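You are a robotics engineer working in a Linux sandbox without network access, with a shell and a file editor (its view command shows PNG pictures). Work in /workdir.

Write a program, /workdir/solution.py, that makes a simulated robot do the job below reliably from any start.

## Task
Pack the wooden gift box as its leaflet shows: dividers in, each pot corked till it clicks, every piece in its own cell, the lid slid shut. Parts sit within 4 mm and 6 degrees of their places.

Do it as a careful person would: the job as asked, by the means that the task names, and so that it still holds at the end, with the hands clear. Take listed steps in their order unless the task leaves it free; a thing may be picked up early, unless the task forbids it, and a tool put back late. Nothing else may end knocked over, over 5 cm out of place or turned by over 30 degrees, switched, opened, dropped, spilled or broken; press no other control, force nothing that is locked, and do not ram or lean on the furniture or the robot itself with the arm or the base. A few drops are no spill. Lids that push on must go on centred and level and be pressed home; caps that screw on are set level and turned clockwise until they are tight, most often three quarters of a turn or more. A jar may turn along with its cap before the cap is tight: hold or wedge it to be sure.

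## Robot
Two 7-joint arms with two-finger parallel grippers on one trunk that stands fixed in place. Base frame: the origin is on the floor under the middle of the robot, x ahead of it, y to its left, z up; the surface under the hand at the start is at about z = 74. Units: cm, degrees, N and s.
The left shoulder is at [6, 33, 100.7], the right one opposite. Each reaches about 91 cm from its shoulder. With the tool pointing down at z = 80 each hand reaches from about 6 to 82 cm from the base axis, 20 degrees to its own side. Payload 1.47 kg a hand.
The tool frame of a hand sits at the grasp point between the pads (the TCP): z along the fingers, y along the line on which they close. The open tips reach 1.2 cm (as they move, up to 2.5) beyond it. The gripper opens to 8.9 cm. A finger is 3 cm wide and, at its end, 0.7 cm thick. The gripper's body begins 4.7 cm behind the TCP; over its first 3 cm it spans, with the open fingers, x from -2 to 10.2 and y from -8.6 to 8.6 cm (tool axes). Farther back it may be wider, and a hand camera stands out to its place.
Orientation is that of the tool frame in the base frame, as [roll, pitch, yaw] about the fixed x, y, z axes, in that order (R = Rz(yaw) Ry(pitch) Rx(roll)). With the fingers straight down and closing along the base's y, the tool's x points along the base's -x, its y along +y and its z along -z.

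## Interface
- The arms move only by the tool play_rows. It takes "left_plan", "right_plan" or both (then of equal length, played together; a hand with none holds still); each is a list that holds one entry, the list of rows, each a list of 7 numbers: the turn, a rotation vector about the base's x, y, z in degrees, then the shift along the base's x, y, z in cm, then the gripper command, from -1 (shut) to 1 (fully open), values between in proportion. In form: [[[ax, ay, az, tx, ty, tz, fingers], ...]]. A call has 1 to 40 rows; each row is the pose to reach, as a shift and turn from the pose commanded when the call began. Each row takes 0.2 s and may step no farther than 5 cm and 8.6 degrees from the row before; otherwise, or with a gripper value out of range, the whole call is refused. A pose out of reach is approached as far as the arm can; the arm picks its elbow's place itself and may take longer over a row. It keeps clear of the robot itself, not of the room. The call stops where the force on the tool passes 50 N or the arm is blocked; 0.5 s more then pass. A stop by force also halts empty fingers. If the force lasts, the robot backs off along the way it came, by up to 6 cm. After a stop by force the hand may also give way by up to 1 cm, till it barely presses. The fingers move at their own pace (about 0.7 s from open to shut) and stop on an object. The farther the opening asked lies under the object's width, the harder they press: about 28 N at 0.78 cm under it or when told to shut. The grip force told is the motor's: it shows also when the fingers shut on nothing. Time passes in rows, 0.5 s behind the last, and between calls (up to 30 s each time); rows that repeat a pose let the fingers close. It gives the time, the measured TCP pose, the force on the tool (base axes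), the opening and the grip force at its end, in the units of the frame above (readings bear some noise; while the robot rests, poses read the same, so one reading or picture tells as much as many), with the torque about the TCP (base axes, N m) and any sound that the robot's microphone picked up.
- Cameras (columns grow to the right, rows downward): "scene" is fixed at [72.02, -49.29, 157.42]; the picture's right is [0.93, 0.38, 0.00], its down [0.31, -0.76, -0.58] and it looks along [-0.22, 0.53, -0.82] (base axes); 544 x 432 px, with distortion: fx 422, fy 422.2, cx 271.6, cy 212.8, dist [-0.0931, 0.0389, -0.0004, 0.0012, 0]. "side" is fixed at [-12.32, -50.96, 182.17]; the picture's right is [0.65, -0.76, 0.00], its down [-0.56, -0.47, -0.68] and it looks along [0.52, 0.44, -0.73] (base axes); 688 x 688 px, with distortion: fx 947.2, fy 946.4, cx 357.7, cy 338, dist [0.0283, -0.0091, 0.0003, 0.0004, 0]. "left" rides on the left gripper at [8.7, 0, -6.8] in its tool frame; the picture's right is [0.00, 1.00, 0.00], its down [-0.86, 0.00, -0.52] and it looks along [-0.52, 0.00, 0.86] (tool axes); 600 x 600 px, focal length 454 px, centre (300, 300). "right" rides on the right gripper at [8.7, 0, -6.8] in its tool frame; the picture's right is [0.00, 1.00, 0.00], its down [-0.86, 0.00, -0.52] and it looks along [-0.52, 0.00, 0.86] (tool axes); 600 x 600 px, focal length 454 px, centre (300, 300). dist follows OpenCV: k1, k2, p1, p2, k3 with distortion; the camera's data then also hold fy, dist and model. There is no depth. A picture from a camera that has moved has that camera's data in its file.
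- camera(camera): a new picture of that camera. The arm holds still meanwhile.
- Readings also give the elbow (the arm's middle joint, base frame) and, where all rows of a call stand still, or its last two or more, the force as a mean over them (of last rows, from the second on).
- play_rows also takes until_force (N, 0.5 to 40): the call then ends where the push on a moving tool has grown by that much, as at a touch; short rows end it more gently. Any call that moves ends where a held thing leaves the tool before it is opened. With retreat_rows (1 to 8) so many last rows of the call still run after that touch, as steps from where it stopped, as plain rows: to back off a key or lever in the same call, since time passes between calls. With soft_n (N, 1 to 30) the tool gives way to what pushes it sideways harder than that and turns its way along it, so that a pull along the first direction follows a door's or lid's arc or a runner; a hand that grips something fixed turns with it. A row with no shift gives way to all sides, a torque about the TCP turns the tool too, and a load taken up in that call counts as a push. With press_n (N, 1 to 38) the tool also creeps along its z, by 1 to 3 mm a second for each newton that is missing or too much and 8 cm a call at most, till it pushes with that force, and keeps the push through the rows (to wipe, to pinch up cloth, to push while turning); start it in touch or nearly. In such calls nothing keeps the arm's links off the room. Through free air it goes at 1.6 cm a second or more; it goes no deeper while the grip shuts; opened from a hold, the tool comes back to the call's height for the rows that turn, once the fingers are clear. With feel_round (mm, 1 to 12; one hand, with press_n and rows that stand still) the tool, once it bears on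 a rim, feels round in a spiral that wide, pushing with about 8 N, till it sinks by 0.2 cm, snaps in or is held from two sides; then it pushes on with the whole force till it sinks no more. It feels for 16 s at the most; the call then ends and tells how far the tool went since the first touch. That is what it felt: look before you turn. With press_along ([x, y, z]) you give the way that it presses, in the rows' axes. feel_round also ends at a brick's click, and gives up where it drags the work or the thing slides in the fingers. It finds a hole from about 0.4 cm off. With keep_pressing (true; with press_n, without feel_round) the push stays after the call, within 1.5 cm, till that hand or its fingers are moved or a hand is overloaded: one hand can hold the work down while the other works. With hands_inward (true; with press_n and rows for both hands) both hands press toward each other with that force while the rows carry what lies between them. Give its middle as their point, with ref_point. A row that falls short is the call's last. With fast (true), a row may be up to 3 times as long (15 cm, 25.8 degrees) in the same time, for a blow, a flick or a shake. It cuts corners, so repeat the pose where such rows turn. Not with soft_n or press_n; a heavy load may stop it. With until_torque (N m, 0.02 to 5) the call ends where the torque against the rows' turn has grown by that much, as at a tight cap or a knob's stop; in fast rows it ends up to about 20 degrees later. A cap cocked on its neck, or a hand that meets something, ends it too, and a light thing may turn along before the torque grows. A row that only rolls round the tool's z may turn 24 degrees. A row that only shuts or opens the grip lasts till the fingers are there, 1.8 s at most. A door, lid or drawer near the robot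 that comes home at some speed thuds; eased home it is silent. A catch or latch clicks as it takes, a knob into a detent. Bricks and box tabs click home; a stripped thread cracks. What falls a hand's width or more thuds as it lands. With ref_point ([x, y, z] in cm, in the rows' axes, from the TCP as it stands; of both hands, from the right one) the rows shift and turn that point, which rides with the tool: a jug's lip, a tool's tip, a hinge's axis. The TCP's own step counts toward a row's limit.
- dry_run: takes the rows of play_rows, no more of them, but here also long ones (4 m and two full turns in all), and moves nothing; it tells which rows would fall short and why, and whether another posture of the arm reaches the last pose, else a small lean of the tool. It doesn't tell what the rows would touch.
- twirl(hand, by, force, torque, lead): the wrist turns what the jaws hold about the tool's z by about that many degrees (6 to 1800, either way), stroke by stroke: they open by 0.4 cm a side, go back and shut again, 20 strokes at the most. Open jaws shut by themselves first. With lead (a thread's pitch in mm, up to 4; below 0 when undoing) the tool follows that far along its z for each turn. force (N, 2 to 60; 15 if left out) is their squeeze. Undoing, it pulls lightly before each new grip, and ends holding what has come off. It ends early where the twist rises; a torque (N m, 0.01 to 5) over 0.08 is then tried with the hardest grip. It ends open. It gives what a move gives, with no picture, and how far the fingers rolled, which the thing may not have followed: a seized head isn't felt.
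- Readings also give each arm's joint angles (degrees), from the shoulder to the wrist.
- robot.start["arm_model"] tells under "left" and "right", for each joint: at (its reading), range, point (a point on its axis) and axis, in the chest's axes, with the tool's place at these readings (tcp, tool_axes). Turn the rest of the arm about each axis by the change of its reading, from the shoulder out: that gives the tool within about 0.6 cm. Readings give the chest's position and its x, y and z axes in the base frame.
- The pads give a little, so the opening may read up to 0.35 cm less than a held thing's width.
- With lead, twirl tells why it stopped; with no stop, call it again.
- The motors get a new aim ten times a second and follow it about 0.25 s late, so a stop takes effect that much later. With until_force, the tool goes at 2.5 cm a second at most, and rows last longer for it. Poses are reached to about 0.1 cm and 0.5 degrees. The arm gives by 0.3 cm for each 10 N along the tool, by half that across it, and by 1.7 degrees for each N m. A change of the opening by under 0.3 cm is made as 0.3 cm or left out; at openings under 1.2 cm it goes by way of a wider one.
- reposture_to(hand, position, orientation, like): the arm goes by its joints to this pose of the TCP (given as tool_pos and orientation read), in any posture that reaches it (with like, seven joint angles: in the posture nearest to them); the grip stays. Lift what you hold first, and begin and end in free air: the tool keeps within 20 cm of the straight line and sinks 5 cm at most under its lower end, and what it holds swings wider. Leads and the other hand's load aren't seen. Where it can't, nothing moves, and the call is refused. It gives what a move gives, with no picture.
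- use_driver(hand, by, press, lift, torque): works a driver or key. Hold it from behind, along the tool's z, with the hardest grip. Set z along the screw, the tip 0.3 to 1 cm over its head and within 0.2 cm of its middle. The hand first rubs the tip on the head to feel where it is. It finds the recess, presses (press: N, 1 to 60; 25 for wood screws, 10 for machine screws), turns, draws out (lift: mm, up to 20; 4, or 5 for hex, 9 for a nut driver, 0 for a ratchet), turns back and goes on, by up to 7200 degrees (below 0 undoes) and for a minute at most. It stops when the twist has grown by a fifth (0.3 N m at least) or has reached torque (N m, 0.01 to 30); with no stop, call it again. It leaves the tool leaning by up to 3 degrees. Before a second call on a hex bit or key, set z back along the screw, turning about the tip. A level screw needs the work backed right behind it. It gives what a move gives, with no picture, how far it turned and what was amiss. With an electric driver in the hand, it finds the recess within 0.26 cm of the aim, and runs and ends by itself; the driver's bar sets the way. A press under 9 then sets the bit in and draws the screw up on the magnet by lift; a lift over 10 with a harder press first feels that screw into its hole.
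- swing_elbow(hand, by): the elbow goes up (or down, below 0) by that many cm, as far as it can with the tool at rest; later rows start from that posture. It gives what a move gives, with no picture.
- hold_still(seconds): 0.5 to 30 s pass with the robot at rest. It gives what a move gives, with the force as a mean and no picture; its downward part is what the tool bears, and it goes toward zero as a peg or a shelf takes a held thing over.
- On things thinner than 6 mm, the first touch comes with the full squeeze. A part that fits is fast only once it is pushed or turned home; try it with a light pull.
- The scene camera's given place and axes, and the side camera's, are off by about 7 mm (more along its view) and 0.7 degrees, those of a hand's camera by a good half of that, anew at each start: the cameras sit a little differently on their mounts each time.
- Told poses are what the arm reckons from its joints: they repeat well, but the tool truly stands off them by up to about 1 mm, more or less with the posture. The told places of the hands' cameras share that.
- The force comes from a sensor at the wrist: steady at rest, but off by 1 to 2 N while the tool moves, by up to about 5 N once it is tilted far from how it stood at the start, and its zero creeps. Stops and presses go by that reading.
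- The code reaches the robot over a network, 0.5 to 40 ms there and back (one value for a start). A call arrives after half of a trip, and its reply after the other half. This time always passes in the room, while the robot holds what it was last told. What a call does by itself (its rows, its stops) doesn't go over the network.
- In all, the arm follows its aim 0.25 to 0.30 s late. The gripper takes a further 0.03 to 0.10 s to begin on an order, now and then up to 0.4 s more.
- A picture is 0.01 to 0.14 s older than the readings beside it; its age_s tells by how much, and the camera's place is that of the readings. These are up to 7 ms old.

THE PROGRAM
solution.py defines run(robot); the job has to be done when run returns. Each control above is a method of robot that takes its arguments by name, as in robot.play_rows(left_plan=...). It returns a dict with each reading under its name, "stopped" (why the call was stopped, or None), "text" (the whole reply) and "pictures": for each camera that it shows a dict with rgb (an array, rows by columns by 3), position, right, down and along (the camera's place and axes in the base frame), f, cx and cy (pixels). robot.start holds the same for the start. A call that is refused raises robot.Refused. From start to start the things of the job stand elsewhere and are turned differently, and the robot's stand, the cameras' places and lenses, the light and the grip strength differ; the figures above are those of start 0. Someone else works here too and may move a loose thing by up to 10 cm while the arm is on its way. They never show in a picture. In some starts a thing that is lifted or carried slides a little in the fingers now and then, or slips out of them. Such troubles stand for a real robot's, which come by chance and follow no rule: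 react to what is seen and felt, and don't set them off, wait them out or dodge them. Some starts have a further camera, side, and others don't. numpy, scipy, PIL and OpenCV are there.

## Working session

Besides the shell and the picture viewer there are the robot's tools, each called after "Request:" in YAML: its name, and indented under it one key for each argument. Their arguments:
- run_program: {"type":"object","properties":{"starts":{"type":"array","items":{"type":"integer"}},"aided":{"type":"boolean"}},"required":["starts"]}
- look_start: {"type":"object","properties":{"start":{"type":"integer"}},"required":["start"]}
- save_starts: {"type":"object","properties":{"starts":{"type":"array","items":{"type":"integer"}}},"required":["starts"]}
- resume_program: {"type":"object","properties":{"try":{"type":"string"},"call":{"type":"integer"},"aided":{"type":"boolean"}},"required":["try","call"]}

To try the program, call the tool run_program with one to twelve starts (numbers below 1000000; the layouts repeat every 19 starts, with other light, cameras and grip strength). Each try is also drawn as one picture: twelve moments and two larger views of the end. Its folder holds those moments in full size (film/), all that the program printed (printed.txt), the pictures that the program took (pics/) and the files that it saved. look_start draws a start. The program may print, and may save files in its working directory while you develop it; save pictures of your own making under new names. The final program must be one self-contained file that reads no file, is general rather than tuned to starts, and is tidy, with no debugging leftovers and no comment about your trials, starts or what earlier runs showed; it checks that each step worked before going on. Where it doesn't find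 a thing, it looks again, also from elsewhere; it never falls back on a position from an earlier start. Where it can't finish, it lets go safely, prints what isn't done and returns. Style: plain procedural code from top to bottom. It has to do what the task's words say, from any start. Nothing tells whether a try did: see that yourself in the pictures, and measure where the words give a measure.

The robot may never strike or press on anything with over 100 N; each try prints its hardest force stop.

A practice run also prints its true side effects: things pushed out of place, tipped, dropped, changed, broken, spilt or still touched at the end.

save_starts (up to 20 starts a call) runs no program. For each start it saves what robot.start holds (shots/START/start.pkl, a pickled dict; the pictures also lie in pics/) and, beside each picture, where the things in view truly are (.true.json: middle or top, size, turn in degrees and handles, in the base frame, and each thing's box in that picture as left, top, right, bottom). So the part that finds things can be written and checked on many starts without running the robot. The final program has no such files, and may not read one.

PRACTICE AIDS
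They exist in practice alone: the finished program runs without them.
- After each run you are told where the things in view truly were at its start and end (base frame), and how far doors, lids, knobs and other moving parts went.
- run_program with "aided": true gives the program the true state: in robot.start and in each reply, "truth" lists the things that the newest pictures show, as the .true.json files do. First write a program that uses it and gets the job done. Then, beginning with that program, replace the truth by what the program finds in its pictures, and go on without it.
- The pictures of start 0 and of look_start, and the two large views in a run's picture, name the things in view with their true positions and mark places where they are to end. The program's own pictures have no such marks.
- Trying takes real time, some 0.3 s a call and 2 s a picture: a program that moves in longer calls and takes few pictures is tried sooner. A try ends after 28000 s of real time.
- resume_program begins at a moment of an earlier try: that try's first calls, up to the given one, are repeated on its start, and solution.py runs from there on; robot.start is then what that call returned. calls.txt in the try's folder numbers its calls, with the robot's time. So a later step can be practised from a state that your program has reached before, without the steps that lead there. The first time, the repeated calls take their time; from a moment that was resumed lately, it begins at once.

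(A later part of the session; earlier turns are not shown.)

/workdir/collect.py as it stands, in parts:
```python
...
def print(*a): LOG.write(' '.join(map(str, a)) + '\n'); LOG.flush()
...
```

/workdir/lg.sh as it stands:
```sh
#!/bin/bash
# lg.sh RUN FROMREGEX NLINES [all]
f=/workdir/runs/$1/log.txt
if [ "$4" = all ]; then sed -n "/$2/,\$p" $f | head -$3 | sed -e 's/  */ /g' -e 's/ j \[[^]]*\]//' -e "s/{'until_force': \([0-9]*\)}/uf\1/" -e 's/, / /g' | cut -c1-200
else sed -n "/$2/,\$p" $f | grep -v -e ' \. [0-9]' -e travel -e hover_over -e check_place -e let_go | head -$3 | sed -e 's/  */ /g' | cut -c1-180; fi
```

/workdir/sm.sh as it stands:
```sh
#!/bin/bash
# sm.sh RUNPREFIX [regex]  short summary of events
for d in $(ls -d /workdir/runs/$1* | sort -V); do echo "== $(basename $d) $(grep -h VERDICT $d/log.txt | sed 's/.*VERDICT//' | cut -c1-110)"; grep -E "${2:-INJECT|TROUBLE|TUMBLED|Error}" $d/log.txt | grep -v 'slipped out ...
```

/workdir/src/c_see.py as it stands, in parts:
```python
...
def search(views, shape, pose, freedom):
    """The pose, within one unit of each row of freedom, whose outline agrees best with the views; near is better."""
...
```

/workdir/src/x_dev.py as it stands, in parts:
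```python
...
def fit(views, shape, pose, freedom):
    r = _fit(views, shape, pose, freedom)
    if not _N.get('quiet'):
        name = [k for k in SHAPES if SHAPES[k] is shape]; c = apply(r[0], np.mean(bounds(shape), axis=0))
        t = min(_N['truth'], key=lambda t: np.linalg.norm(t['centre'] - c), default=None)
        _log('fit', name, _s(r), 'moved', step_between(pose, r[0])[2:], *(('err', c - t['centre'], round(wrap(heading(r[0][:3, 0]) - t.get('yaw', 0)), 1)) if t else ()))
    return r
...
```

Request:
run_program:
  starts: [13,16,17,0,12,5]
  aided: true

```text
start 13: the program ran to its end; ended at 1591 s after 953 calls; force stops 0; side effects: none; picture: runs/016_start13/film.png
truly, at the start (base frame, cm): gift box middle [66.6, -5.3, 77.7], turned -102.0 degrees; long divider middle [66.5, 14.1, 76.1], turned 0.0 degrees; short divider middle [66.5, 10.5, 76.1], turned 0.0 degrees; short divider middle [66.5, 6.9, 76.1], turned 0.0 degrees; red pot middle [47.6, 5.4, 76.2], turned -105.0 degrees; green pot middle [45.1, 15.5, 76.2], turned -154.0 degrees; purple pot middle [55.0, -26.7, 76.2], turned -57.0 degrees; yellow pot middle [55.1, -34.9, 76.2], turned -115.0 degrees; brass burner middle [51.5, -6.1, 76.8], turned 65.0 degrees; match holder middle [47.6, -19.5, 76.8], turned -26.0 degrees; sliding lid middle [70.0, -34.9, 75.0], turned 0.0 degrees; cork middle [64.8, -21.9, 75.0], turned -87.0 degrees; cork middle [47.7, -33.9, 75.0], turned -71.0 degrees; cork middle [54.2, -13.7, 75.0], turned -173.0 degrees; cork middle [49.3, -41.3, 75.0], turned -172.0 degrees; sandal packet middle [53.5, 25.5, 75.1], turned -87.0 degrees
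truly, at the end (base frame, cm): gift box middle [59.8, -5.9, 77.7], turned -106.0 degrees; long divider middle [59.9, -5.8, 76.3], turned 74.0 degrees; short divider middle [66.5, 6.9, 76.1], turned 0.0 degrees; green pot middle [45.1, 15.5, 76.2], turned -154.0 degrees; purple pot middle [55.0, -26.7, 76.2], turned -57.0 degrees; yellow pot middle [55.1, -34.9, 76.2], turned -115.0 degrees; match holder middle [47.6, -19.5, 76.8], turned -26.0 degrees; sliding lid middle [70.0, -34.9, 75.0], turned 0.0 degrees; cork middle [64.8, -21.9, 75.0], turned -87.0 degrees; cork middle [47.7, -33.9, 75.0], turned -71.0 degrees; cork middle [54.6, -19.1, 75.0], turned -173.0 degrees; cork middle [49.3, -41.3, 75.0], turned -172.0 degrees; mould half middle [47.3, -55.0, 76.3], turned -90.0 degrees; mailer front wall middle [46.0, 51.0, 74.1], turned to 0.0 degrees (shut 90.0, open 0.0); mailer right front ear middle [46.2, 40.5, 74.1], turned to -0.0 degrees (shut 90.0, open 0.0); mailer left front ear middle [46.2, 61.5, 74.1], turned to -0.0 degrees (shut 90.0, open 0.0)
truly, parts that move: mailer front wall turns from 90 (shut) to 0 (open) degrees: 0 at the start, 0 to 0 on the way, 0 at the end; mailer right inner wall turns from 90 (shut) to 0 (open) degrees: 0 at the start, 0 to 0 on the way, 0 at the end; mailer right outer wall turns from 90 (shut) to 0 (open) degrees: -0 at the start, -0 to -0 on the way, -0 at the end; mailer right front ear turns from 90 (shut) to 0 (open) degrees: -0 at the start, -0 to -0 on the way, -0 at the end; mailer left front ear turns from 90 (shut) to 0 (open) degrees: -0 at the start, -0 to -0 on the way, -0 at the end
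Looking again: the first short divider did not slide into its slots.
Looking again: the first short divider was put down to be gripped anew.
Looking again: the first short divider was not found.
Looking again: the first short divider was not found.
Looking again: the first short divider was not found.
Looking again: the first short divider was not found.
Not done: first short divider, second short divider, red pot, green pot, burner, match holder, yellow pot, purple pot, lid.
VERDICT BAD short divider [-16.8    2.91  -0.2 ] tilt 0; short divider [-11.5    2.91  -0.2 ] tilt 0; sliding lid [24.87 17.8  -6.65] tilt 0 (13) worst 35.02

start 16: the program ran to its end; ended at 766 s after 434 calls; force stops 0; side effects: none; picture: runs/016_start16/film.png
truly, at the start (base frame, cm): gift box middle [65.0, 4.4, 77.7], turned -127.0 degrees; long divider middle [66.5, 24.1, 76.1], turned 0.0 degrees; short divider middle [66.5, 20.5, 76.1], turned 0.0 degrees; short divider middle [66.5, 16.9, 76.1], turned 0.0 degrees; red pot middle [49.7, 14.1, 76.2], turned -107.0 degrees; green pot middle [53.3, 26.4, 76.2], turned -62.0 degrees; purple pot middle [43.3, 29.6, 76.2], turned -130.0 degrees; yellow pot middle [50.1, 0.1, 76.2], turned 47.0 degrees; brass burner middle [52.4, -11.3, 76.8], turned -80.0 degrees; match holder middle [52.0, -22.7, 76.8], turned -11.0 degrees; sliding lid middle [70.6, -26.6, 75.0], turned 149.0 degrees; cork middle [51.2, -34.6, 75.0], turned 19.0 degrees; cork middle [41.6, -8.4, 75.0], turned -170.0 degrees; cork middle [49.3, 7.1, 75.0], turned -141.0 degrees; cork middle [45.0, -15.2, 75.0], turned -160.0 degrees; sandal packet middle [53.5, 35.5, 75.1], turned -87.0 degrees
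truly, at the end (base frame, cm): gift box middle [62.6, 2.5, 77.7], turned -103.0 degrees; long divider middle [62.6, 2.5, 76.3], turned -103.0 degrees; short divider middle [63.2, 5.1, 76.3], turned -13.0 degrees; short divider middle [62.0, -0.1, 76.3], turned -13.0 degrees; red pot middle [66.3, 6.9, 76.8], turned -30.0 degrees; green pot middle [64.0, -3.2, 76.8], turned 3.0 degrees; purple pot middle [58.8, -2.0, 76.8], turned -145.0 degrees; yellow pot middle [61.1, 8.1, 76.8], turned 63.0 degrees; brass burner middle [60.2, 2.9, 77.4], turned 30.0 degrees; match holder middle [65.2, 1.8, 77.4], turned 36.0 degrees; sliding lid middle [62.5, 2.2, 81.6], turned -103.0 degrees; cork middle [58.8, -2.0, 79.4], turned 14.0 degrees; cork middle [61.1, 8.1, 79.4], turned 176.0 degrees; cork middle [66.3, 6.9, 79.4], turned 86.0 degrees; cork middle [64.0, -3.2, 79.4], turned -166.0 degrees; mould half middle [47.3, -45.0, 76.3], turned -90.0 degrees
truly, parts that move: mailer right front ear turns from 90 (shut) to 0 (open) degrees: -0 at the start, -0 to -0 on the way, -0 at the end
Looking again: the lid slipped out of the fingers.
The box is packed and shut.
VERDICT ok worst 0.27

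start 17: the program ran to its end; ended at 1020 s after 551 calls; force stops 0; side effects: none; picture: runs/016_start17/film.png
truly, at the start (base frame, cm): gift box middle [55.5, 13.3, 77.7], turned 82.0 degrees; long divider middle [56.5, 34.1, 76.1], turned 0.0 degrees; short divider middle [56.5, 30.5, 76.1], turned 0.0 degrees; short divider middle [56.5, 26.9, 76.1], turned 0.0 degrees; red pot middle [44.1, 33.5, 76.2], turned -107.0 degrees; green pot middle [67.2, 24.8, 76.2], turned -88.0 degrees; purple pot middle [34.5, 28.5, 76.2], turned -92.0 degrees; yellow pot middle [42.4, 17.4, 76.2], turned 0.0 degrees; brass burner middle [42.9, -24.4, 76.8], turned -163.0 degrees; match holder middle [35.0, -6.1, 76.8], turned 113.0 degrees; sliding lid middle [57.9, -10.1, 75.0], turned -121.0 degrees; cork middle [39.2, 4.7, 75.0], turned 80.0 degrees; cork middle [43.1, -15.5, 75.0], turned 63.0 degrees; cork middle [33.2, 8.4, 75.0], turned 20.0 degrees; cork middle [44.7, -0.5, 75.0], turned -51.0 degrees; sandal packet middle [43.5, 45.5, 75.1], turned -87.0 degrees
truly, at the end (base frame, cm): 
Looking again: the second short divider slipped out of the fingers.
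Looking again: the right arm found no way to its goal.
Looking again: the second short divider was put down to be gripped anew.
Looking again: the cork 4 slipped out of the fingers.
Looking again: the cork 4 had to be drawn clear.
Looking again: the cork 4 had to be drawn clear.
Looking again: the cork 4 had to be drawn clear.
Looking again: the cork 4 had to be drawn clear.
Not done: red pot, green pot, burner, match holder, yellow pot, purple pot, lid.
VERDICT box unseen

start 0: the program ran to its end; ended at 673 s after 361 calls; force stops 0; side effects: none; picture: runs/016_start0/film.png
truly, at the start (base frame, cm): gift box middle [65.6, 8.0, 77.7], turned -81.0 degrees; long divider middle [61.5, 34.1, 76.1], turned 0.0 degrees; short divider middle [61.5, 30.5, 76.1], turned 0.0 degrees; short divider middle [61.5, 26.9, 76.1], turned 0.0 degrees; red pot middle [41.0, 29.0, 76.2], turned -111.0 degrees; green pot middle [40.1, 39.1, 76.2], turned 76.0 degrees; purple pot middle [48.8, 5.8, 76.2], turned -20.0 degrees; yellow pot middle [71.2, 23.2, 76.2], turned -39.0 degrees; brass burner middle [47.3, 19.6, 76.8], turned 104.0 degrees; match holder middle [49.2, -9.2, 76.8], turned -80.0 degrees; sliding lid middle [64.7, -15.7, 75.0], turned -63.0 degrees; cork middle [36.3, 10.9, 75.0], turned 9.0 degrees; cork middle [52.6, -3.3, 75.0], turned -170.0 degrees; cork middle [47.7, -15.2, 75.0], turned 53.0 degrees; cork middle [37.2, -3.3, 75.0], turned 59.0 degrees; mould half middle [42.3, -35.0, 76.3], turned -90.0 degrees
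truly, at the end (base frame, cm): gift box middle [62.0, 7.9, 77.7], turned -81.0 degrees; long divider middle [62.1, 7.9, 76.3], turned -81.0 degrees; short divider middle [61.6, 10.6, 76.3], turned 9.0 degrees; short divider middle [62.5, 5.3, 76.3], turned -171.0 degrees; red pot middle [41.0, 29.0, 76.2], turned -111.0 degrees; green pot middle [40.1, 39.1, 76.2], turned 76.0 degrees; purple pot middle [48.8, 5.8, 76.2], turned -20.0 degrees; yellow pot middle [71.2, 23.2, 76.2], turned -39.0 degrees; brass burner middle [47.3, 19.6, 76.8], turned 104.0 degrees; match holder middle [49.2, -9.2, 76.8], turned -80.0 degrees; sliding lid middle [64.7, -15.7, 75.0], turned -63.0 degrees; cork middle [36.3, 10.9, 75.0], turned 9.0 degrees; cork middle [52.6, -3.3, 75.0], turned -170.0 degrees; cork middle [47.7, -15.2, 75.0], turned 53.0 degrees; cork middle [35.3, 1.5, 75.0], turned -104.0 degrees; filling plate middle [42.0, -57.0, 74.5], turned -90.0 degrees
truly, parts that move: mailer right front ear turns from 90 (shut) to 0 (open) degrees: -0 at the start, -0 to -0 on the way, -0 at the end
Looking again: the cork 3 slipped out of the fingers.
Looking again: the fingers cannot get at the cork 3.
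Looking again: the fingers cannot get at the cork 3.
Looking again: the fingers cannot get at the cork 3.
Looking again: the fingers cannot get at the cork 3.
Not done: red pot, green pot, burner, match holder, yellow pot, purple pot, lid.
VERDICT BAD sliding lid [23.53 -1.03 -6.65] tilt 0; brass burner [-13.86 -10.04  -0.6 ] tilt 0; match holder [ 14.89 -17.97  -0.6 ] tilt 0 (11) worst 44.05

start 12: the program ran to its end; ended at 1070 s after 671 calls; force stops 0; side effects: none; picture: runs/016_start12/film.png
truly, at the start (base frame, cm): gift box middle [66.9, 2.9, 77.7], turned -177.0 degrees; long divider middle [61.5, 29.1, 76.1], turned 0.0 degrees; short divider middle [61.5, 25.5, 76.1], turned 0.0 degrees; short divider middle [61.5, 21.9, 76.1], turned 0.0 degrees; red pot middle [44.8, 4.8, 76.2], turned -176.0 degrees; green pot middle [48.6, 27.7, 76.2], turned 46.0 degrees; purple pot middle [51.6, 17.4, 76.2], turned -55.0 degrees; yellow pot middle [40.1, 32.5, 76.2], turned 163.0 degrees; brass burner middle [47.3, -11.2, 76.8], turned 116.0 degrees; match holder middle [42.0, -25.7, 76.8], turned 110.0 degrees; sliding lid middle [61.0, -19.7, 75.0], turned -101.0 degrees; cork middle [36.8, 4.7, 75.0], turned -100.0 degrees; cork middle [49.5, -2.8, 75.0], turned -40.0 degrees; cork middle [53.2, 8.4, 75.0], turned -145.0 degrees; cork middle [40.9, -10.5, 75.0], turned -100.0 degrees; sandal packet middle [48.5, 40.5, 75.1], turned -87.0 degrees
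truly, at the end (base frame, cm): gift box middle [52.0, 3.5, 80.0], turned -83.0 degrees; long divider middle [51.5, 3.4, 78.7], turned -83.0 degrees; short divider middle [43.1, 14.3, 75.7], turned -105.0 degrees; short divider middle [61.5, 21.9, 76.1], turned 0.0 degrees; red pot middle [44.8, 4.8, 76.2], turned -176.0 degrees; green pot middle [48.6, 27.7, 76.2], turned 46.0 degrees; purple pot middle [51.6, 17.4, 76.2], turned -55.0 degrees; yellow pot middle [40.1, 32.5, 76.2], turned 163.0 degrees; brass burner middle [47.3, -11.2, 76.8], turned 116.0 degrees; match holder middle [42.0, -25.7, 76.8], turned 110.0 degrees; sliding lid middle [61.0, -19.7, 75.0], turned -101.0 degrees; cork middle [36.8, 4.7, 75.0], turned -100.0 degrees; cork middle [45.1, 9.3, 75.0], turned 99.0 degrees; cork middle [40.9, -10.5, 75.0], turned -100.0 degrees; mould half middle [42.3, -40.0, 76.3], turned -90.0 degrees; mailer right front ear middle [41.2, 55.5, 74.1], turned to -0.0 degrees (shut 90.0, open 0.0)
truly, parts that move: mailer right inner wall turns from 90 (shut) to 0 (open) degrees: 0 at the start, 0 to 0 on the way, 0 at the end; mailer right front ear turns from 90 (shut) to 0 (open) degrees: -0 at the start, -0 to -0 on the way, -0 at the end
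Looking again: the long divider slipped out of the fingers.
Looking again: the first short divider did not slide into its slots.
Looking again: the first short divider was put down to be gripped anew.
Looking again: the box was not found.
Looking again: the box was not found.
Looking again: the box was not found.
Looking again: the box was not found.
Not done: first short divider, second short divider, red pot, green pot, burner, match holder, yellow pot, purple pot, lid.
VERDICT BAD long divider [ 0.04 -0.51  2.4 ] tilt 25; short divider [-14.45  -7.52  -0.6 ] tilt 0; short divider [-9.15 -7.52 -0.6 ] tilt 0 (14) worst 32.12

start 5: the program ran to its end; ended at 1096 s after 718 calls; force stops 0; side effects: none; picture: runs/016_start5/film.png
truly, at the start (base frame, cm): gift box middle [69.8, -9.9, 77.7], turned -61.0 degrees; long divider middle [66.5, 14.1, 76.1], turned 0.0 degrees; short divider middle [66.5, 10.5, 76.1], turned 0.0 degrees; short divider middle [66.5, 6.9, 76.1], turned 0.0 degrees; red pot middle [52.6, 11.4, 76.2], turned 140.0 degrees; green pot middle [44.3, 14.8, 76.2], turned 57.0 degrees; purple pot middle [49.7, 3.3, 76.2], turned 52.0 degrees; yellow pot middle [54.7, -6.5, 76.2], turned -60.0 degrees; brass burner middle [49.2, -23.4, 76.8], turned -117.0 degrees; match holder middle [52.3, -14.8, 76.8], turned -44.0 degrees; sliding lid middle [62.8, -30.7, 75.0], turned 92.0 degrees; cork middle [48.9, -44.9, 75.0], turned 18.0 degrees; cork middle [45.9, -11.0, 75.0], turned 111.0 degrees; cork middle [42.9, -1.3, 75.0], turned 147.0 degrees; cork middle [49.1, -31.7, 75.0], turned -166.0 degrees; sandal packet middle [53.5, 25.5, 75.1], turned -87.0 degrees
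truly, at the end (base frame, cm): gift box middle [58.0, -4.0, 77.7], turned -50.0 degrees; long divider middle [59.5, 6.4, 75.7], turned -17.0 degrees; short divider middle [66.5, 10.5, 76.1], turned 0.0 degrees; short divider middle [66.6, 6.9, 76.1], turned 0.0 degrees; red pot middle [52.6, 11.4, 76.2], turned 140.0 degrees; green pot middle [44.3, 14.8, 76.2], turned 57.0 degrees; purple pot middle [44.9, 6.4, 76.2], turned 52.0 degrees; yellow pot middle [44.9, 22.4, 76.2], turned -60.0 degrees; brass burner middle [49.2, -23.4, 76.8], turned -117.0 degrees; match holder middle [52.3, -14.8, 76.8], turned -44.0 degrees; sliding lid middle [62.8, -30.7, 75.0], turned 92.0 degrees; cork middle [48.9, -44.9, 75.0], turned 18.0 degrees; cork middle [45.9, -11.0, 75.0], turned 111.0 degrees; cork middle [42.9, -1.3, 75.0], turned 147.0 degrees; cork middle [49.1, -31.7, 75.0], turned -166.0 degrees; mould half middle [47.3, -55.0, 76.3], turned -90.0 degrees
truly, parts that move: mailer front wall turns from 90 (shut) to 0 (open) degrees: 0 at the start, 0 to 0 on the way, 0 at the end; mailer right outer wall turns from 90 (shut) to 0 (open) degrees: -0 at the start, -0 to -0 on the way, -0 at the end
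Looking again: the long divider slipped out of the fingers.
Looking again: the long divider was not found.
Looking again: the long divider was not found.
Looking again: the long divider was not found.
Looking again: the long divider was not found.
Not done: long divider, first short divider, second short divider, red pot, green pot, burner, match holder, yellow pot, purple pot, lid.
VERDICT BAD long divider [-7.    7.83 -0.6 ] tilt 18; short divider [-5.47 13.59 -0.2 ] tilt 0; short divider [-0.17 13.59 -0.2 ] tilt 0 (14) worst 28.53
```

```bash
cd /workdir; ./sm.sh 016 'INJECT|TROUBLE|Error|hand_over|note_divider|draw_clear' | grep -v 'not found' | cut -c1-100; ./lg.sh 016_start13 'fit_divider first' 40 | grep -v ' pic ' | head -22 | cut -c1-140
```

```text
== 016_start0  BAD sliding lid [23.53 -1.03 -6.65] tilt 0; brass burner [-13.86 -10.04  -0.6 ] tilt 
 260.0 INJECT cork 3 row 9 [38.49 8.14 81.00 y-28.2 t0.0]
 357.7 draw_clear cork 3 .
 357.7 TROUBLE the fingers cannot get at the cork 3
 457.8 draw_clear cork 3 .
 457.8 TROUBLE the fingers cannot get at the cork 3
 557.8 draw_clear cork 3 .
 557.8 TROUBLE the fingers cannot get at the cork 3
 637.6 draw_clear cork 3 .
 637.6 TROUBLE the fingers cannot get at the cork 3
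== 016_start5  BAD long divider [-7.    7.83 -0.6 ] tilt 18; short divider [-5.47 13.59 -0.2 ] tilt 
 203.0 INJECT long divider row 8 [61.50 5.89 83.68 y-19.4 t0.3]
== 016_start12  BAD long divider [ 0.04 -0.51  2.4 ] tilt 25; short divider [-14.45  -7.52  -0.6 ] t
 184.3 note_divider . long divider [61.51 29.27 76.13 y-191.2 t89.8]
 279.4 TROUBLE the first short divider did not slide into its slots
 861.6 TROUBLE the first short divider was put down to be gripped anew
== 016_start13  BAD short divider [-16.8    2.91  -0.2 ] tilt 0; short divider [-11.5    2.91  -0.2 
 105.9 INJECT burner row 5 [47.99 -3.22 75.05 y-0.0 t0.1]
 131.2 INJECT cork 1 row 9 [54.41 -19.22 74.27 y-0.0 t0.0]
 257.3 TROUBLE the first short divider did not slide into its slots
 318.9 TROUBLE the first short divider was put down to be gripped anew
== 016_start16  ok worst 0.27
 601.5 INJECT lid row 16 [66.46 -2.68 83.68 y-130.2 t0.1]
== 016_start17 
 193.6 INJECT second short divider row 11 [55.02 12.21 83.68 y-5.4 t0.0]
 252.4 note_divider . second short divider [55.97 12.71 77.68 y6.0 t34.6]
 309.5 hand_over right
 311.3 TROUBLE the right arm found no way to its goal
 367.0 TROUBLE the second short divider was put down to be gripped anew
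 419.4 note_divider . second short divider [44.86 -6.39 74.04 y-0.2 t3.9]
 469.6 hand_over right
 532.4 INJECT cork 4 row 10 [38.74 20.93 81.00 y-35.2 t0.0]
 609.0 draw_clear cork 4 .
 652.9 TROUBLE the cork 4 had to be drawn clear
 726.4 draw_clear cork 4 .
 772.1 TROUBLE the cork 4 had to be drawn clear
 846.4 draw_clear cork 4 .
 892.5 TROUBLE the cork 4 had to be drawn clear
 966.9 draw_clear cork 4 .
1013.1 TROUBLE the cork 4 had to be drawn clear
 216.9 fit_divider first short divider
 216.9 take left first short divider [-2.10 -0.00 3.69 y-180.0 t0.0] 0.30
 230.7 fit ['short'] ([66.51 10.49 74.40 y-0.0 t0.0] 0.57) moved [-0. 0.03 -0.02 0. ] err [ 0.01 -0.01 0. ] -0.0
 238.2 feel left [64.41 10.50 78.09 y-180.0 t0.0] -> 0.05
 243.0 HELD short divider [-0.05 -0.03 0. ] tilt 0 yaw -0.2
 243.0 fit ['box'] ([60.05 -6.02 74.00 y-101.5 t0.0] 0.87) moved [0.15 0.02 0.04 0. ] err [-0.05 -0.02 0.04] 0.5
 243.0 reseat left [61.74 2.26 81.48 y-11.5 t0.0]
 246.4 feel left [59.70 2.68 84.72 y-191.5 t0.0] 10 0.20 -> 0.49
 249.2 HELD short divider [-0.04 0.01 -0.05] tilt 0 yaw -0.5
 249.2 fit ['box'] ([60.07 -6.02 74.00 y-101.6 t0.0] 0.92) moved [-0.03 0.02 0. 0. ] err [-0.03 -0.02 0.04] 0.4
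 252.6 feel left [58.56 -3.80 82.54 y-169.6 t0.0] 4 -> 0.02
 257.3 feel left [58.57 -3.00 77.99 y-191.6 t0.0] 10 0.25 -> 3.42
 257.3 TROUBLE the first short divider did not slide into its slots
 257.3 look_anew
 259.2 survey
 263.4 HELD short divider [-0.04 -0.03 0. ] tilt 31 yaw 0.0
 266.2 HELD short divider [ 0.02 -0. 0.05] tilt 30 yaw 0.2
 268.9 HELD short divider [-0.04 0.04 0. ] tilt 30 yaw 0.2
 271.1 HELD short divider [-0.05 -0.01 0.02] tilt 30 yaw 0.2
 288.4 find box (59.8 -5.8 -106) 0.92 (59.8 -5.8 -106) 0.92
 288.4 find lid (70.0 -34.8 -0) 0.92 (68.4 -34.8 -180) 0.74
 288.4 THINGS stand:66,11,0.0,t0 second short divider:66,7,0.4,t0 box:60,-6,0.0,t0 lid:70,-35,0.0,t0 red pot:48,5,0.0,t0 green pot:45,15,0.0
```

```bash
cd /workdir && ./lg.sh 016_start13 '249.2.*check_place' 14 all | cut -c1-190; ./lg.sh 016_start12 'fit_divider first' 80 all | tail -n +28 | head -32 | cut -c1-190; grep -h "long divider" runs/016_start13/log.txt | grep HELD | head -2; grep -h "feel.*10 0.25" runs/01[1-6]*/log.txt | awk '{print $NF}' | sort -n | uniq -c | awk '{printf "%s:%s ", $2,$1}'
```

```text
 249.2 check_place . box -> 0.03
 252.6 . 142 play l 14 uf4 [58.58 -3.80 82.56 y-169.6 t0.0] w 0.29 F [0.1 -0.1 0.0] M [0.02 0.01 -0.01] 
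 252.6 feel left [58.56 -3.80 82.54 y-169.6 t0.0] 4 -> 0.02
 254.9 . 143 play l 9 uf12 [58.63 -3.06 82.61 y-191.3 t0.2] w 0.32 F [-0.9 1.4 1.8] M [-0.04 -0.28 0.08] 
 257.3 . 144 play l 19 uf10 [58.59 -3.09 81.41 y-191.4 t0.3] w 0.29 F [-0.9 0.4 1.8] M [0.02 -0.15 0.01] stopped in row 9 (left hand): the force on the tool changed 
 257.3 feel left [58.57 -3.00 77.99 y-191.6 t0.0] 10 0.25 -> 3.42
 257.3 TROUBLE the first short divider did not slide into its slots
 257.3 look_anew
 259.2 . 145 play l 7 [58.56 -3.03 90.97 y-191.5 t0.2] w 0.29 F [-0.3 -0.2 -0.5] M [0.05 -0.05 -0.01] 
 259.2 survey
 260.1 . 146 play l 2 [58.55 -3.09 96.95 y-191.5 t0.2] w 0.29 F [0.2 -0.2 -0.1] M [0.03 0.02 -0.02] 
 262.6 . 147 repo l [40.96 32.01 106.96 y-179.9 t31.1] w 0.29 F [-0.3 0.4 -0.4] M [-0.05 -0.04 -0.01] 
 263.4 . 148 play l 1 [41.00 31.96 107.00 y-179.9 t31.1] w 0.29 F [-0.4 0.4 -0.2] M [-0.05 -0.04 -0.02] 
 263.4 pic 32 left
 265.1 fit ['box'] ([61.97 2.00 74.00 y-117.7 t0.0] 0.89) moved [ 0.1 0.02 -0.02 0. ] err [-0.03 -0. 0.04] 0.3
 265.1 check_place . box -> 0.03
 265.1 reseat left [65.90 9.48 81.48 y-27.7 t0.0]
 268.5 . 155 play l 14 uf10 [64.17 10.44 85.15 y-207.7 t0.4] w 0.29 F [-2.3 0.7 7.9] M [0.2 0.3 0.01] 
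 268.5 feel left [64.07 10.44 84.64 y-207.7 t0.0] 10 0.20 -> 0.51
 269.5 . 156 play l 2 [64.18 10.42 85.85 y-207.7 t0.4] w 0.29 F [0.8 -0.5 0.5] M [0.07 0.11 0.01] 
 269.5 hover_over left box . 0.50
 269.5 travel left [61.15 4.55 87.34 y-185.7 t0.0]
 271.2 . 157 play l 6 [61.05 4.54 87.30 y-186.1 t0.0] w 0.29 F [0.6 -0.4 0.5] M [0.06 0.09 0.02] 
 271.2 pic 39 left
 271.2 HELD short divider [0.09 0.01 0.14] tilt 2 yaw 0.1
 271.2 fit ['box'] ([61.99 1.99 74.00 y-117.8 t0.0] 0.88) moved [-0.08 0.01 -0.01 0. ] err [-0.01 -0.01 0.04] 0.2
 271.2 check_place . box -> 0.03
 274.7 . 159 play l 14 uf4 [61.22 4.60 82.42 y-185.6 t0.1] w 0.29 F [0.6 -0.6 0.3] M [0.09 0.09 0.02] 
 274.7 feel left [61.16 4.54 82.46 y-185.8 t0.0] 4 -> -0.04
 277.0 . 160 play l 9 uf12 [61.39 5.29 82.52 y-207.8 t0.0] w 0.31 F [1.2 0.0 0.1] M [-0.07 -0.16 0.09] 
 279.4 . 161 play l 19 uf10 [61.42 5.23 81.23 y-208.0 t0.3] w 0.29 F [0.8 -0.4 0.6] M [-0.02 -0.1 0.0] stopped in row 9 (left hand): the force on the tool changed 
 279.4 feel left [61.39 5.30 77.91 y-207.8 t0.0] 10 0.25 -> 3.32
 279.4 TROUBLE the first short divider did not slide into its slots
 279.4 look_anew
 281.3 . 162 play l 7 [61.37 5.28 90.99 y-207.9 t0.5] w 0.29 F [0.1 -0.4 -2.7] M [0.14 0.03 -0.01] 
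 281.3 survey
 282.3 . 163 play l 2 [61.38 5.32 96.93 y-208.0 t0.4] w 0.29 F [0.7 -0.3 -2.9] M [0.13 0.14 0.01] 
 284.9 . 164 repo l [40.94 32.03 106.98 y-180.0 t30.9] w 0.29 F [0.9 0.0 -2.4] M [0.05 0.27 0.01] 
 285.6 . 165 play l 1 [40.96 32.00 107.00 y-180.0 t30.9] w 0.29 F [0.7 0.2 -2.4] M [0.04 0.24 0.0] 
 285.6 pic 40 left
 285.6 HELD short divider [0.09 0. 0.15] tilt 29 yaw 0.0
 287.7 . 167 repo l [61.03 31.00 106.98 y-180.0 t31.0] w 0.29 F [0.3 -0.2 -2.8] M [0.06 0.16 0.03] 
 288.5 . 168 play l 1 [60.99 30.99 106.99 y-180.0 t31.0] w 0.29 F [0.3 0.3 -2.6] M [0.01 0.18 -0.01] 
 288.5 pic 41 left
 288.5 HELD short divider [ 0.07 -0.01 0.13] tilt 29 yaw -0.1
 290.4 . 170 repo l [61.02 7.03 107.00 y-179.9 t30.9] w 0.29 F [0.6 0.2 -2.8] M [0.02 0.2 0.0] 
 198.1     HELD long divider [ 0.05 -0.02  0.05] tilt 0 yaw -0.2
 204.2     HELD long divider [-0.02 -0.01 -0.  ] tilt 0 yaw -0.3
0.25:1 0.27:2 0.28:3 0.29:1 0.30:3 0.31:4 0.32:9 0.33:6 0.34:10 0.35:11 0.36:12 0.37:6 0.38:2 0.39:3 0.40:1 0.41:1 0.42:2 0.43:3 0.44:4 0.45:1 0.51:1 3.32:1 3.42:1 
```

```bash
cd /workdir && cat > tmp/divstat.py <<'EOF'
import glob,re
for f in sorted(glob.glob('/workdir/runs/01[2-9]*/log.txt')+glob.glob('/workdir/runs/02*/log.txt')):
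    L=open(f).read().splitlines(); name=''
    for i,l in enumerate(L):
        if 'fit_divider' in l: name=l.split('fit_divider ')[1]
        if re.search(r'feel .* 10 0.25 ->',l) and 'short' in name:
            j=max(k for k in range(i) if re.search(r'feel .*\] 4 ->',L[k]))
            sq=[x for x in L[j+1:i-1]]; held=[x for x in L[:j] if 'HELD' in x][-1]; fit=[x for x in L[:j] if "fit ['box']" in x][-1]
            g=lambda x: re.search(r'w (\S+) F (\[.*?\]) M (\[.*?\])',x).groups()
            w,F,M=g(sq[-1]); 
            print(f.split('/')[3][:12].ljust(12),name[0],l.split()[-1],len(sq),w,M.replace(' ',''),held.split('divider')[1].replace('  ',' '),fit.split('err')[1].replace('  ',' '))
EOF
python3 tmp/divstat.py | cut -c1-130 | awk '{print}' | sort -k5,5 -r | head -24
```

```text
016_start13  f 3.42 1 0.32 [-0.04,-0.28,0.08]  [-0.04 0.01 -0.05] tilt 0 yaw -0.5  [-0.03 -0.02 0.04] 0.4
016_start12  f 3.32 1 0.31 [-0.07,-0.16,0.09]  [0.09 0.01 0.14] tilt 2 yaw 0.1  [-0.01 -0.01 0.04] 0.2
016_start16  s 0.36 1 0.29 [0.01,-0.02,0.0]  [ 0.09 -0.04 -0.01] tilt 0 yaw -0.2  [-0.07 -0.07 0.04] -0.1
016_start16  f 0.34 1 0.29 [0.0,0.0,0.01]  [ 0.04 -0.04 -0.01] tilt 0 yaw 0.1  [-0.04 -0.05 0.04] -0.1
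015_start8   s 0.44 1 0.29 [-0.08,-0.16,0.01]  [-0.17 -0.04 0.05] tilt 0 yaw 179.7  [ 0.02 -0.15 0.04] -0.4
015_start8   f 0.35 1 0.29 [-0.01,-0.03,0.01]  [ 0.03 -0.02 -0.01] tilt 0 yaw -0.3  [ 0.04 -0.06 0.04] -0.3
015_start11  s 0.42 1 0.29 [-0.04,0.06,-0.01]  [-0.  -0.1  0.05] tilt 0 yaw 0.4  [-0.06 -0.03 0.04] -0.4
015_start11  f 0.34 1 0.29 [-0.04,0.06,0.0]  [ 0.11 -0.04 -0.02] tilt 0 yaw 0.6  [ 0.03 -0.08 0.04] -0.3
014_start1   f 0.44 1 0.29 [0.05,0.03,-0.01]  [-0.11 -0.08 0.06] tilt 0 yaw 0.4  [ 0.04 -0.08 0.04] -0.5
012_start16  s 0.35 1 0.29 [-0.02,-0.04,0.0]  [0.05 0.  0.02] tilt 0 yaw -0.3  [-0.09 -0.03 0.04] -0.5
012_start16  f 0.30 1 0.29 [0.02,-0.04,0.0]  [-0.13 0.  0.02] tilt 0 yaw -0.5  [-0.01 -0.04 0.04] -0.2
012_start14  s 0.37 1 0.29 [0.07,-0.03,0.0]  [ 0.05 -0.  0.09] tilt 1 yaw 0.2  [-0.03 0.03 0.04] -0.2
012_start14  f 0.44 1 0.29 [-0.01,-0.07,0.0]  [0.02 0.01 0.05] tilt 1 yaw 0.3  [0.04 0.  0.04] -0.1
012_start13  s 0.31 1 0.29 [0.01,0.01,-0.01]  [-0.  0.02 0.03] tilt 0 yaw 0.3  [-0.02 0.  0.04] -0.0
012_start13  f 0.34 1 0.29 [0.0,-0.01,-0.01]  [ 0.04 -0.02 0. ] tilt 0 yaw 0.0  [-0.03 -0.  0.04] -0.1
016_start17  s 0.27 1 0.28 [-0.06,0.05,0.01]  [ 0.07 0.01 -0.06] tilt 0 yaw -179.9  [-0.02 -0.05 0.04] -0.1
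016_start17  f 0.34 1 0.28 [-0.02,0.0,-0.01]  [-0.08 0.04 -0.01] tilt 0 yaw 0.0  [-0.03 -0.03 0.04] -0.1
016_start0   s 0.31 1 0.28 [0.04,0.01,0.0]  [ 0.09 -0.01 -0.08] tilt 1 yaw 0.1  [-0.06 0.05 0.04] 0.3
016_start0   f 0.32 1 0.28 [0.02,0.05,0.0]  [ 0.12 0.01 -0.07] tilt 0 yaw -0.2  [-0.11 0.05 0.04] 0.4
015_start7   s 0.36 1 0.28 [0.01,0.01,0.01]  [ 0.04 -0.03 -0.04] tilt 0 yaw 0.0  [-0.02 0.01 0.04] 0.1
015_start7   f 0.41 1 0.28 [-0.06,-0.02,0.01]  [ 0.08 -0.05 0.06] tilt 0 yaw 0.0  [ 0.17 -0.08 0.04] 0.3
013_start3   s 0.35 1 0.28 [-0.01,-0.01,0.0]  [-0.07 0.02 0. ] tilt 0 yaw -0.5  [0.06 0.06 0.04] -0.5
013_start3   f 0.37 1 0.28 [-0.03,-0.03,0.0]  [ 0.04 0.03 -0.03] tilt 0 yaw 0.1  [-0.01 0.04 0.04] -0.4
012_start17  s 0.37 1 0.28 [0.0,0.01,-0.01]  [ 0.02 0.01 -0.03] tilt 1 yaw 0.1  [ 0.01 -0.06 0.04] 0.1
```

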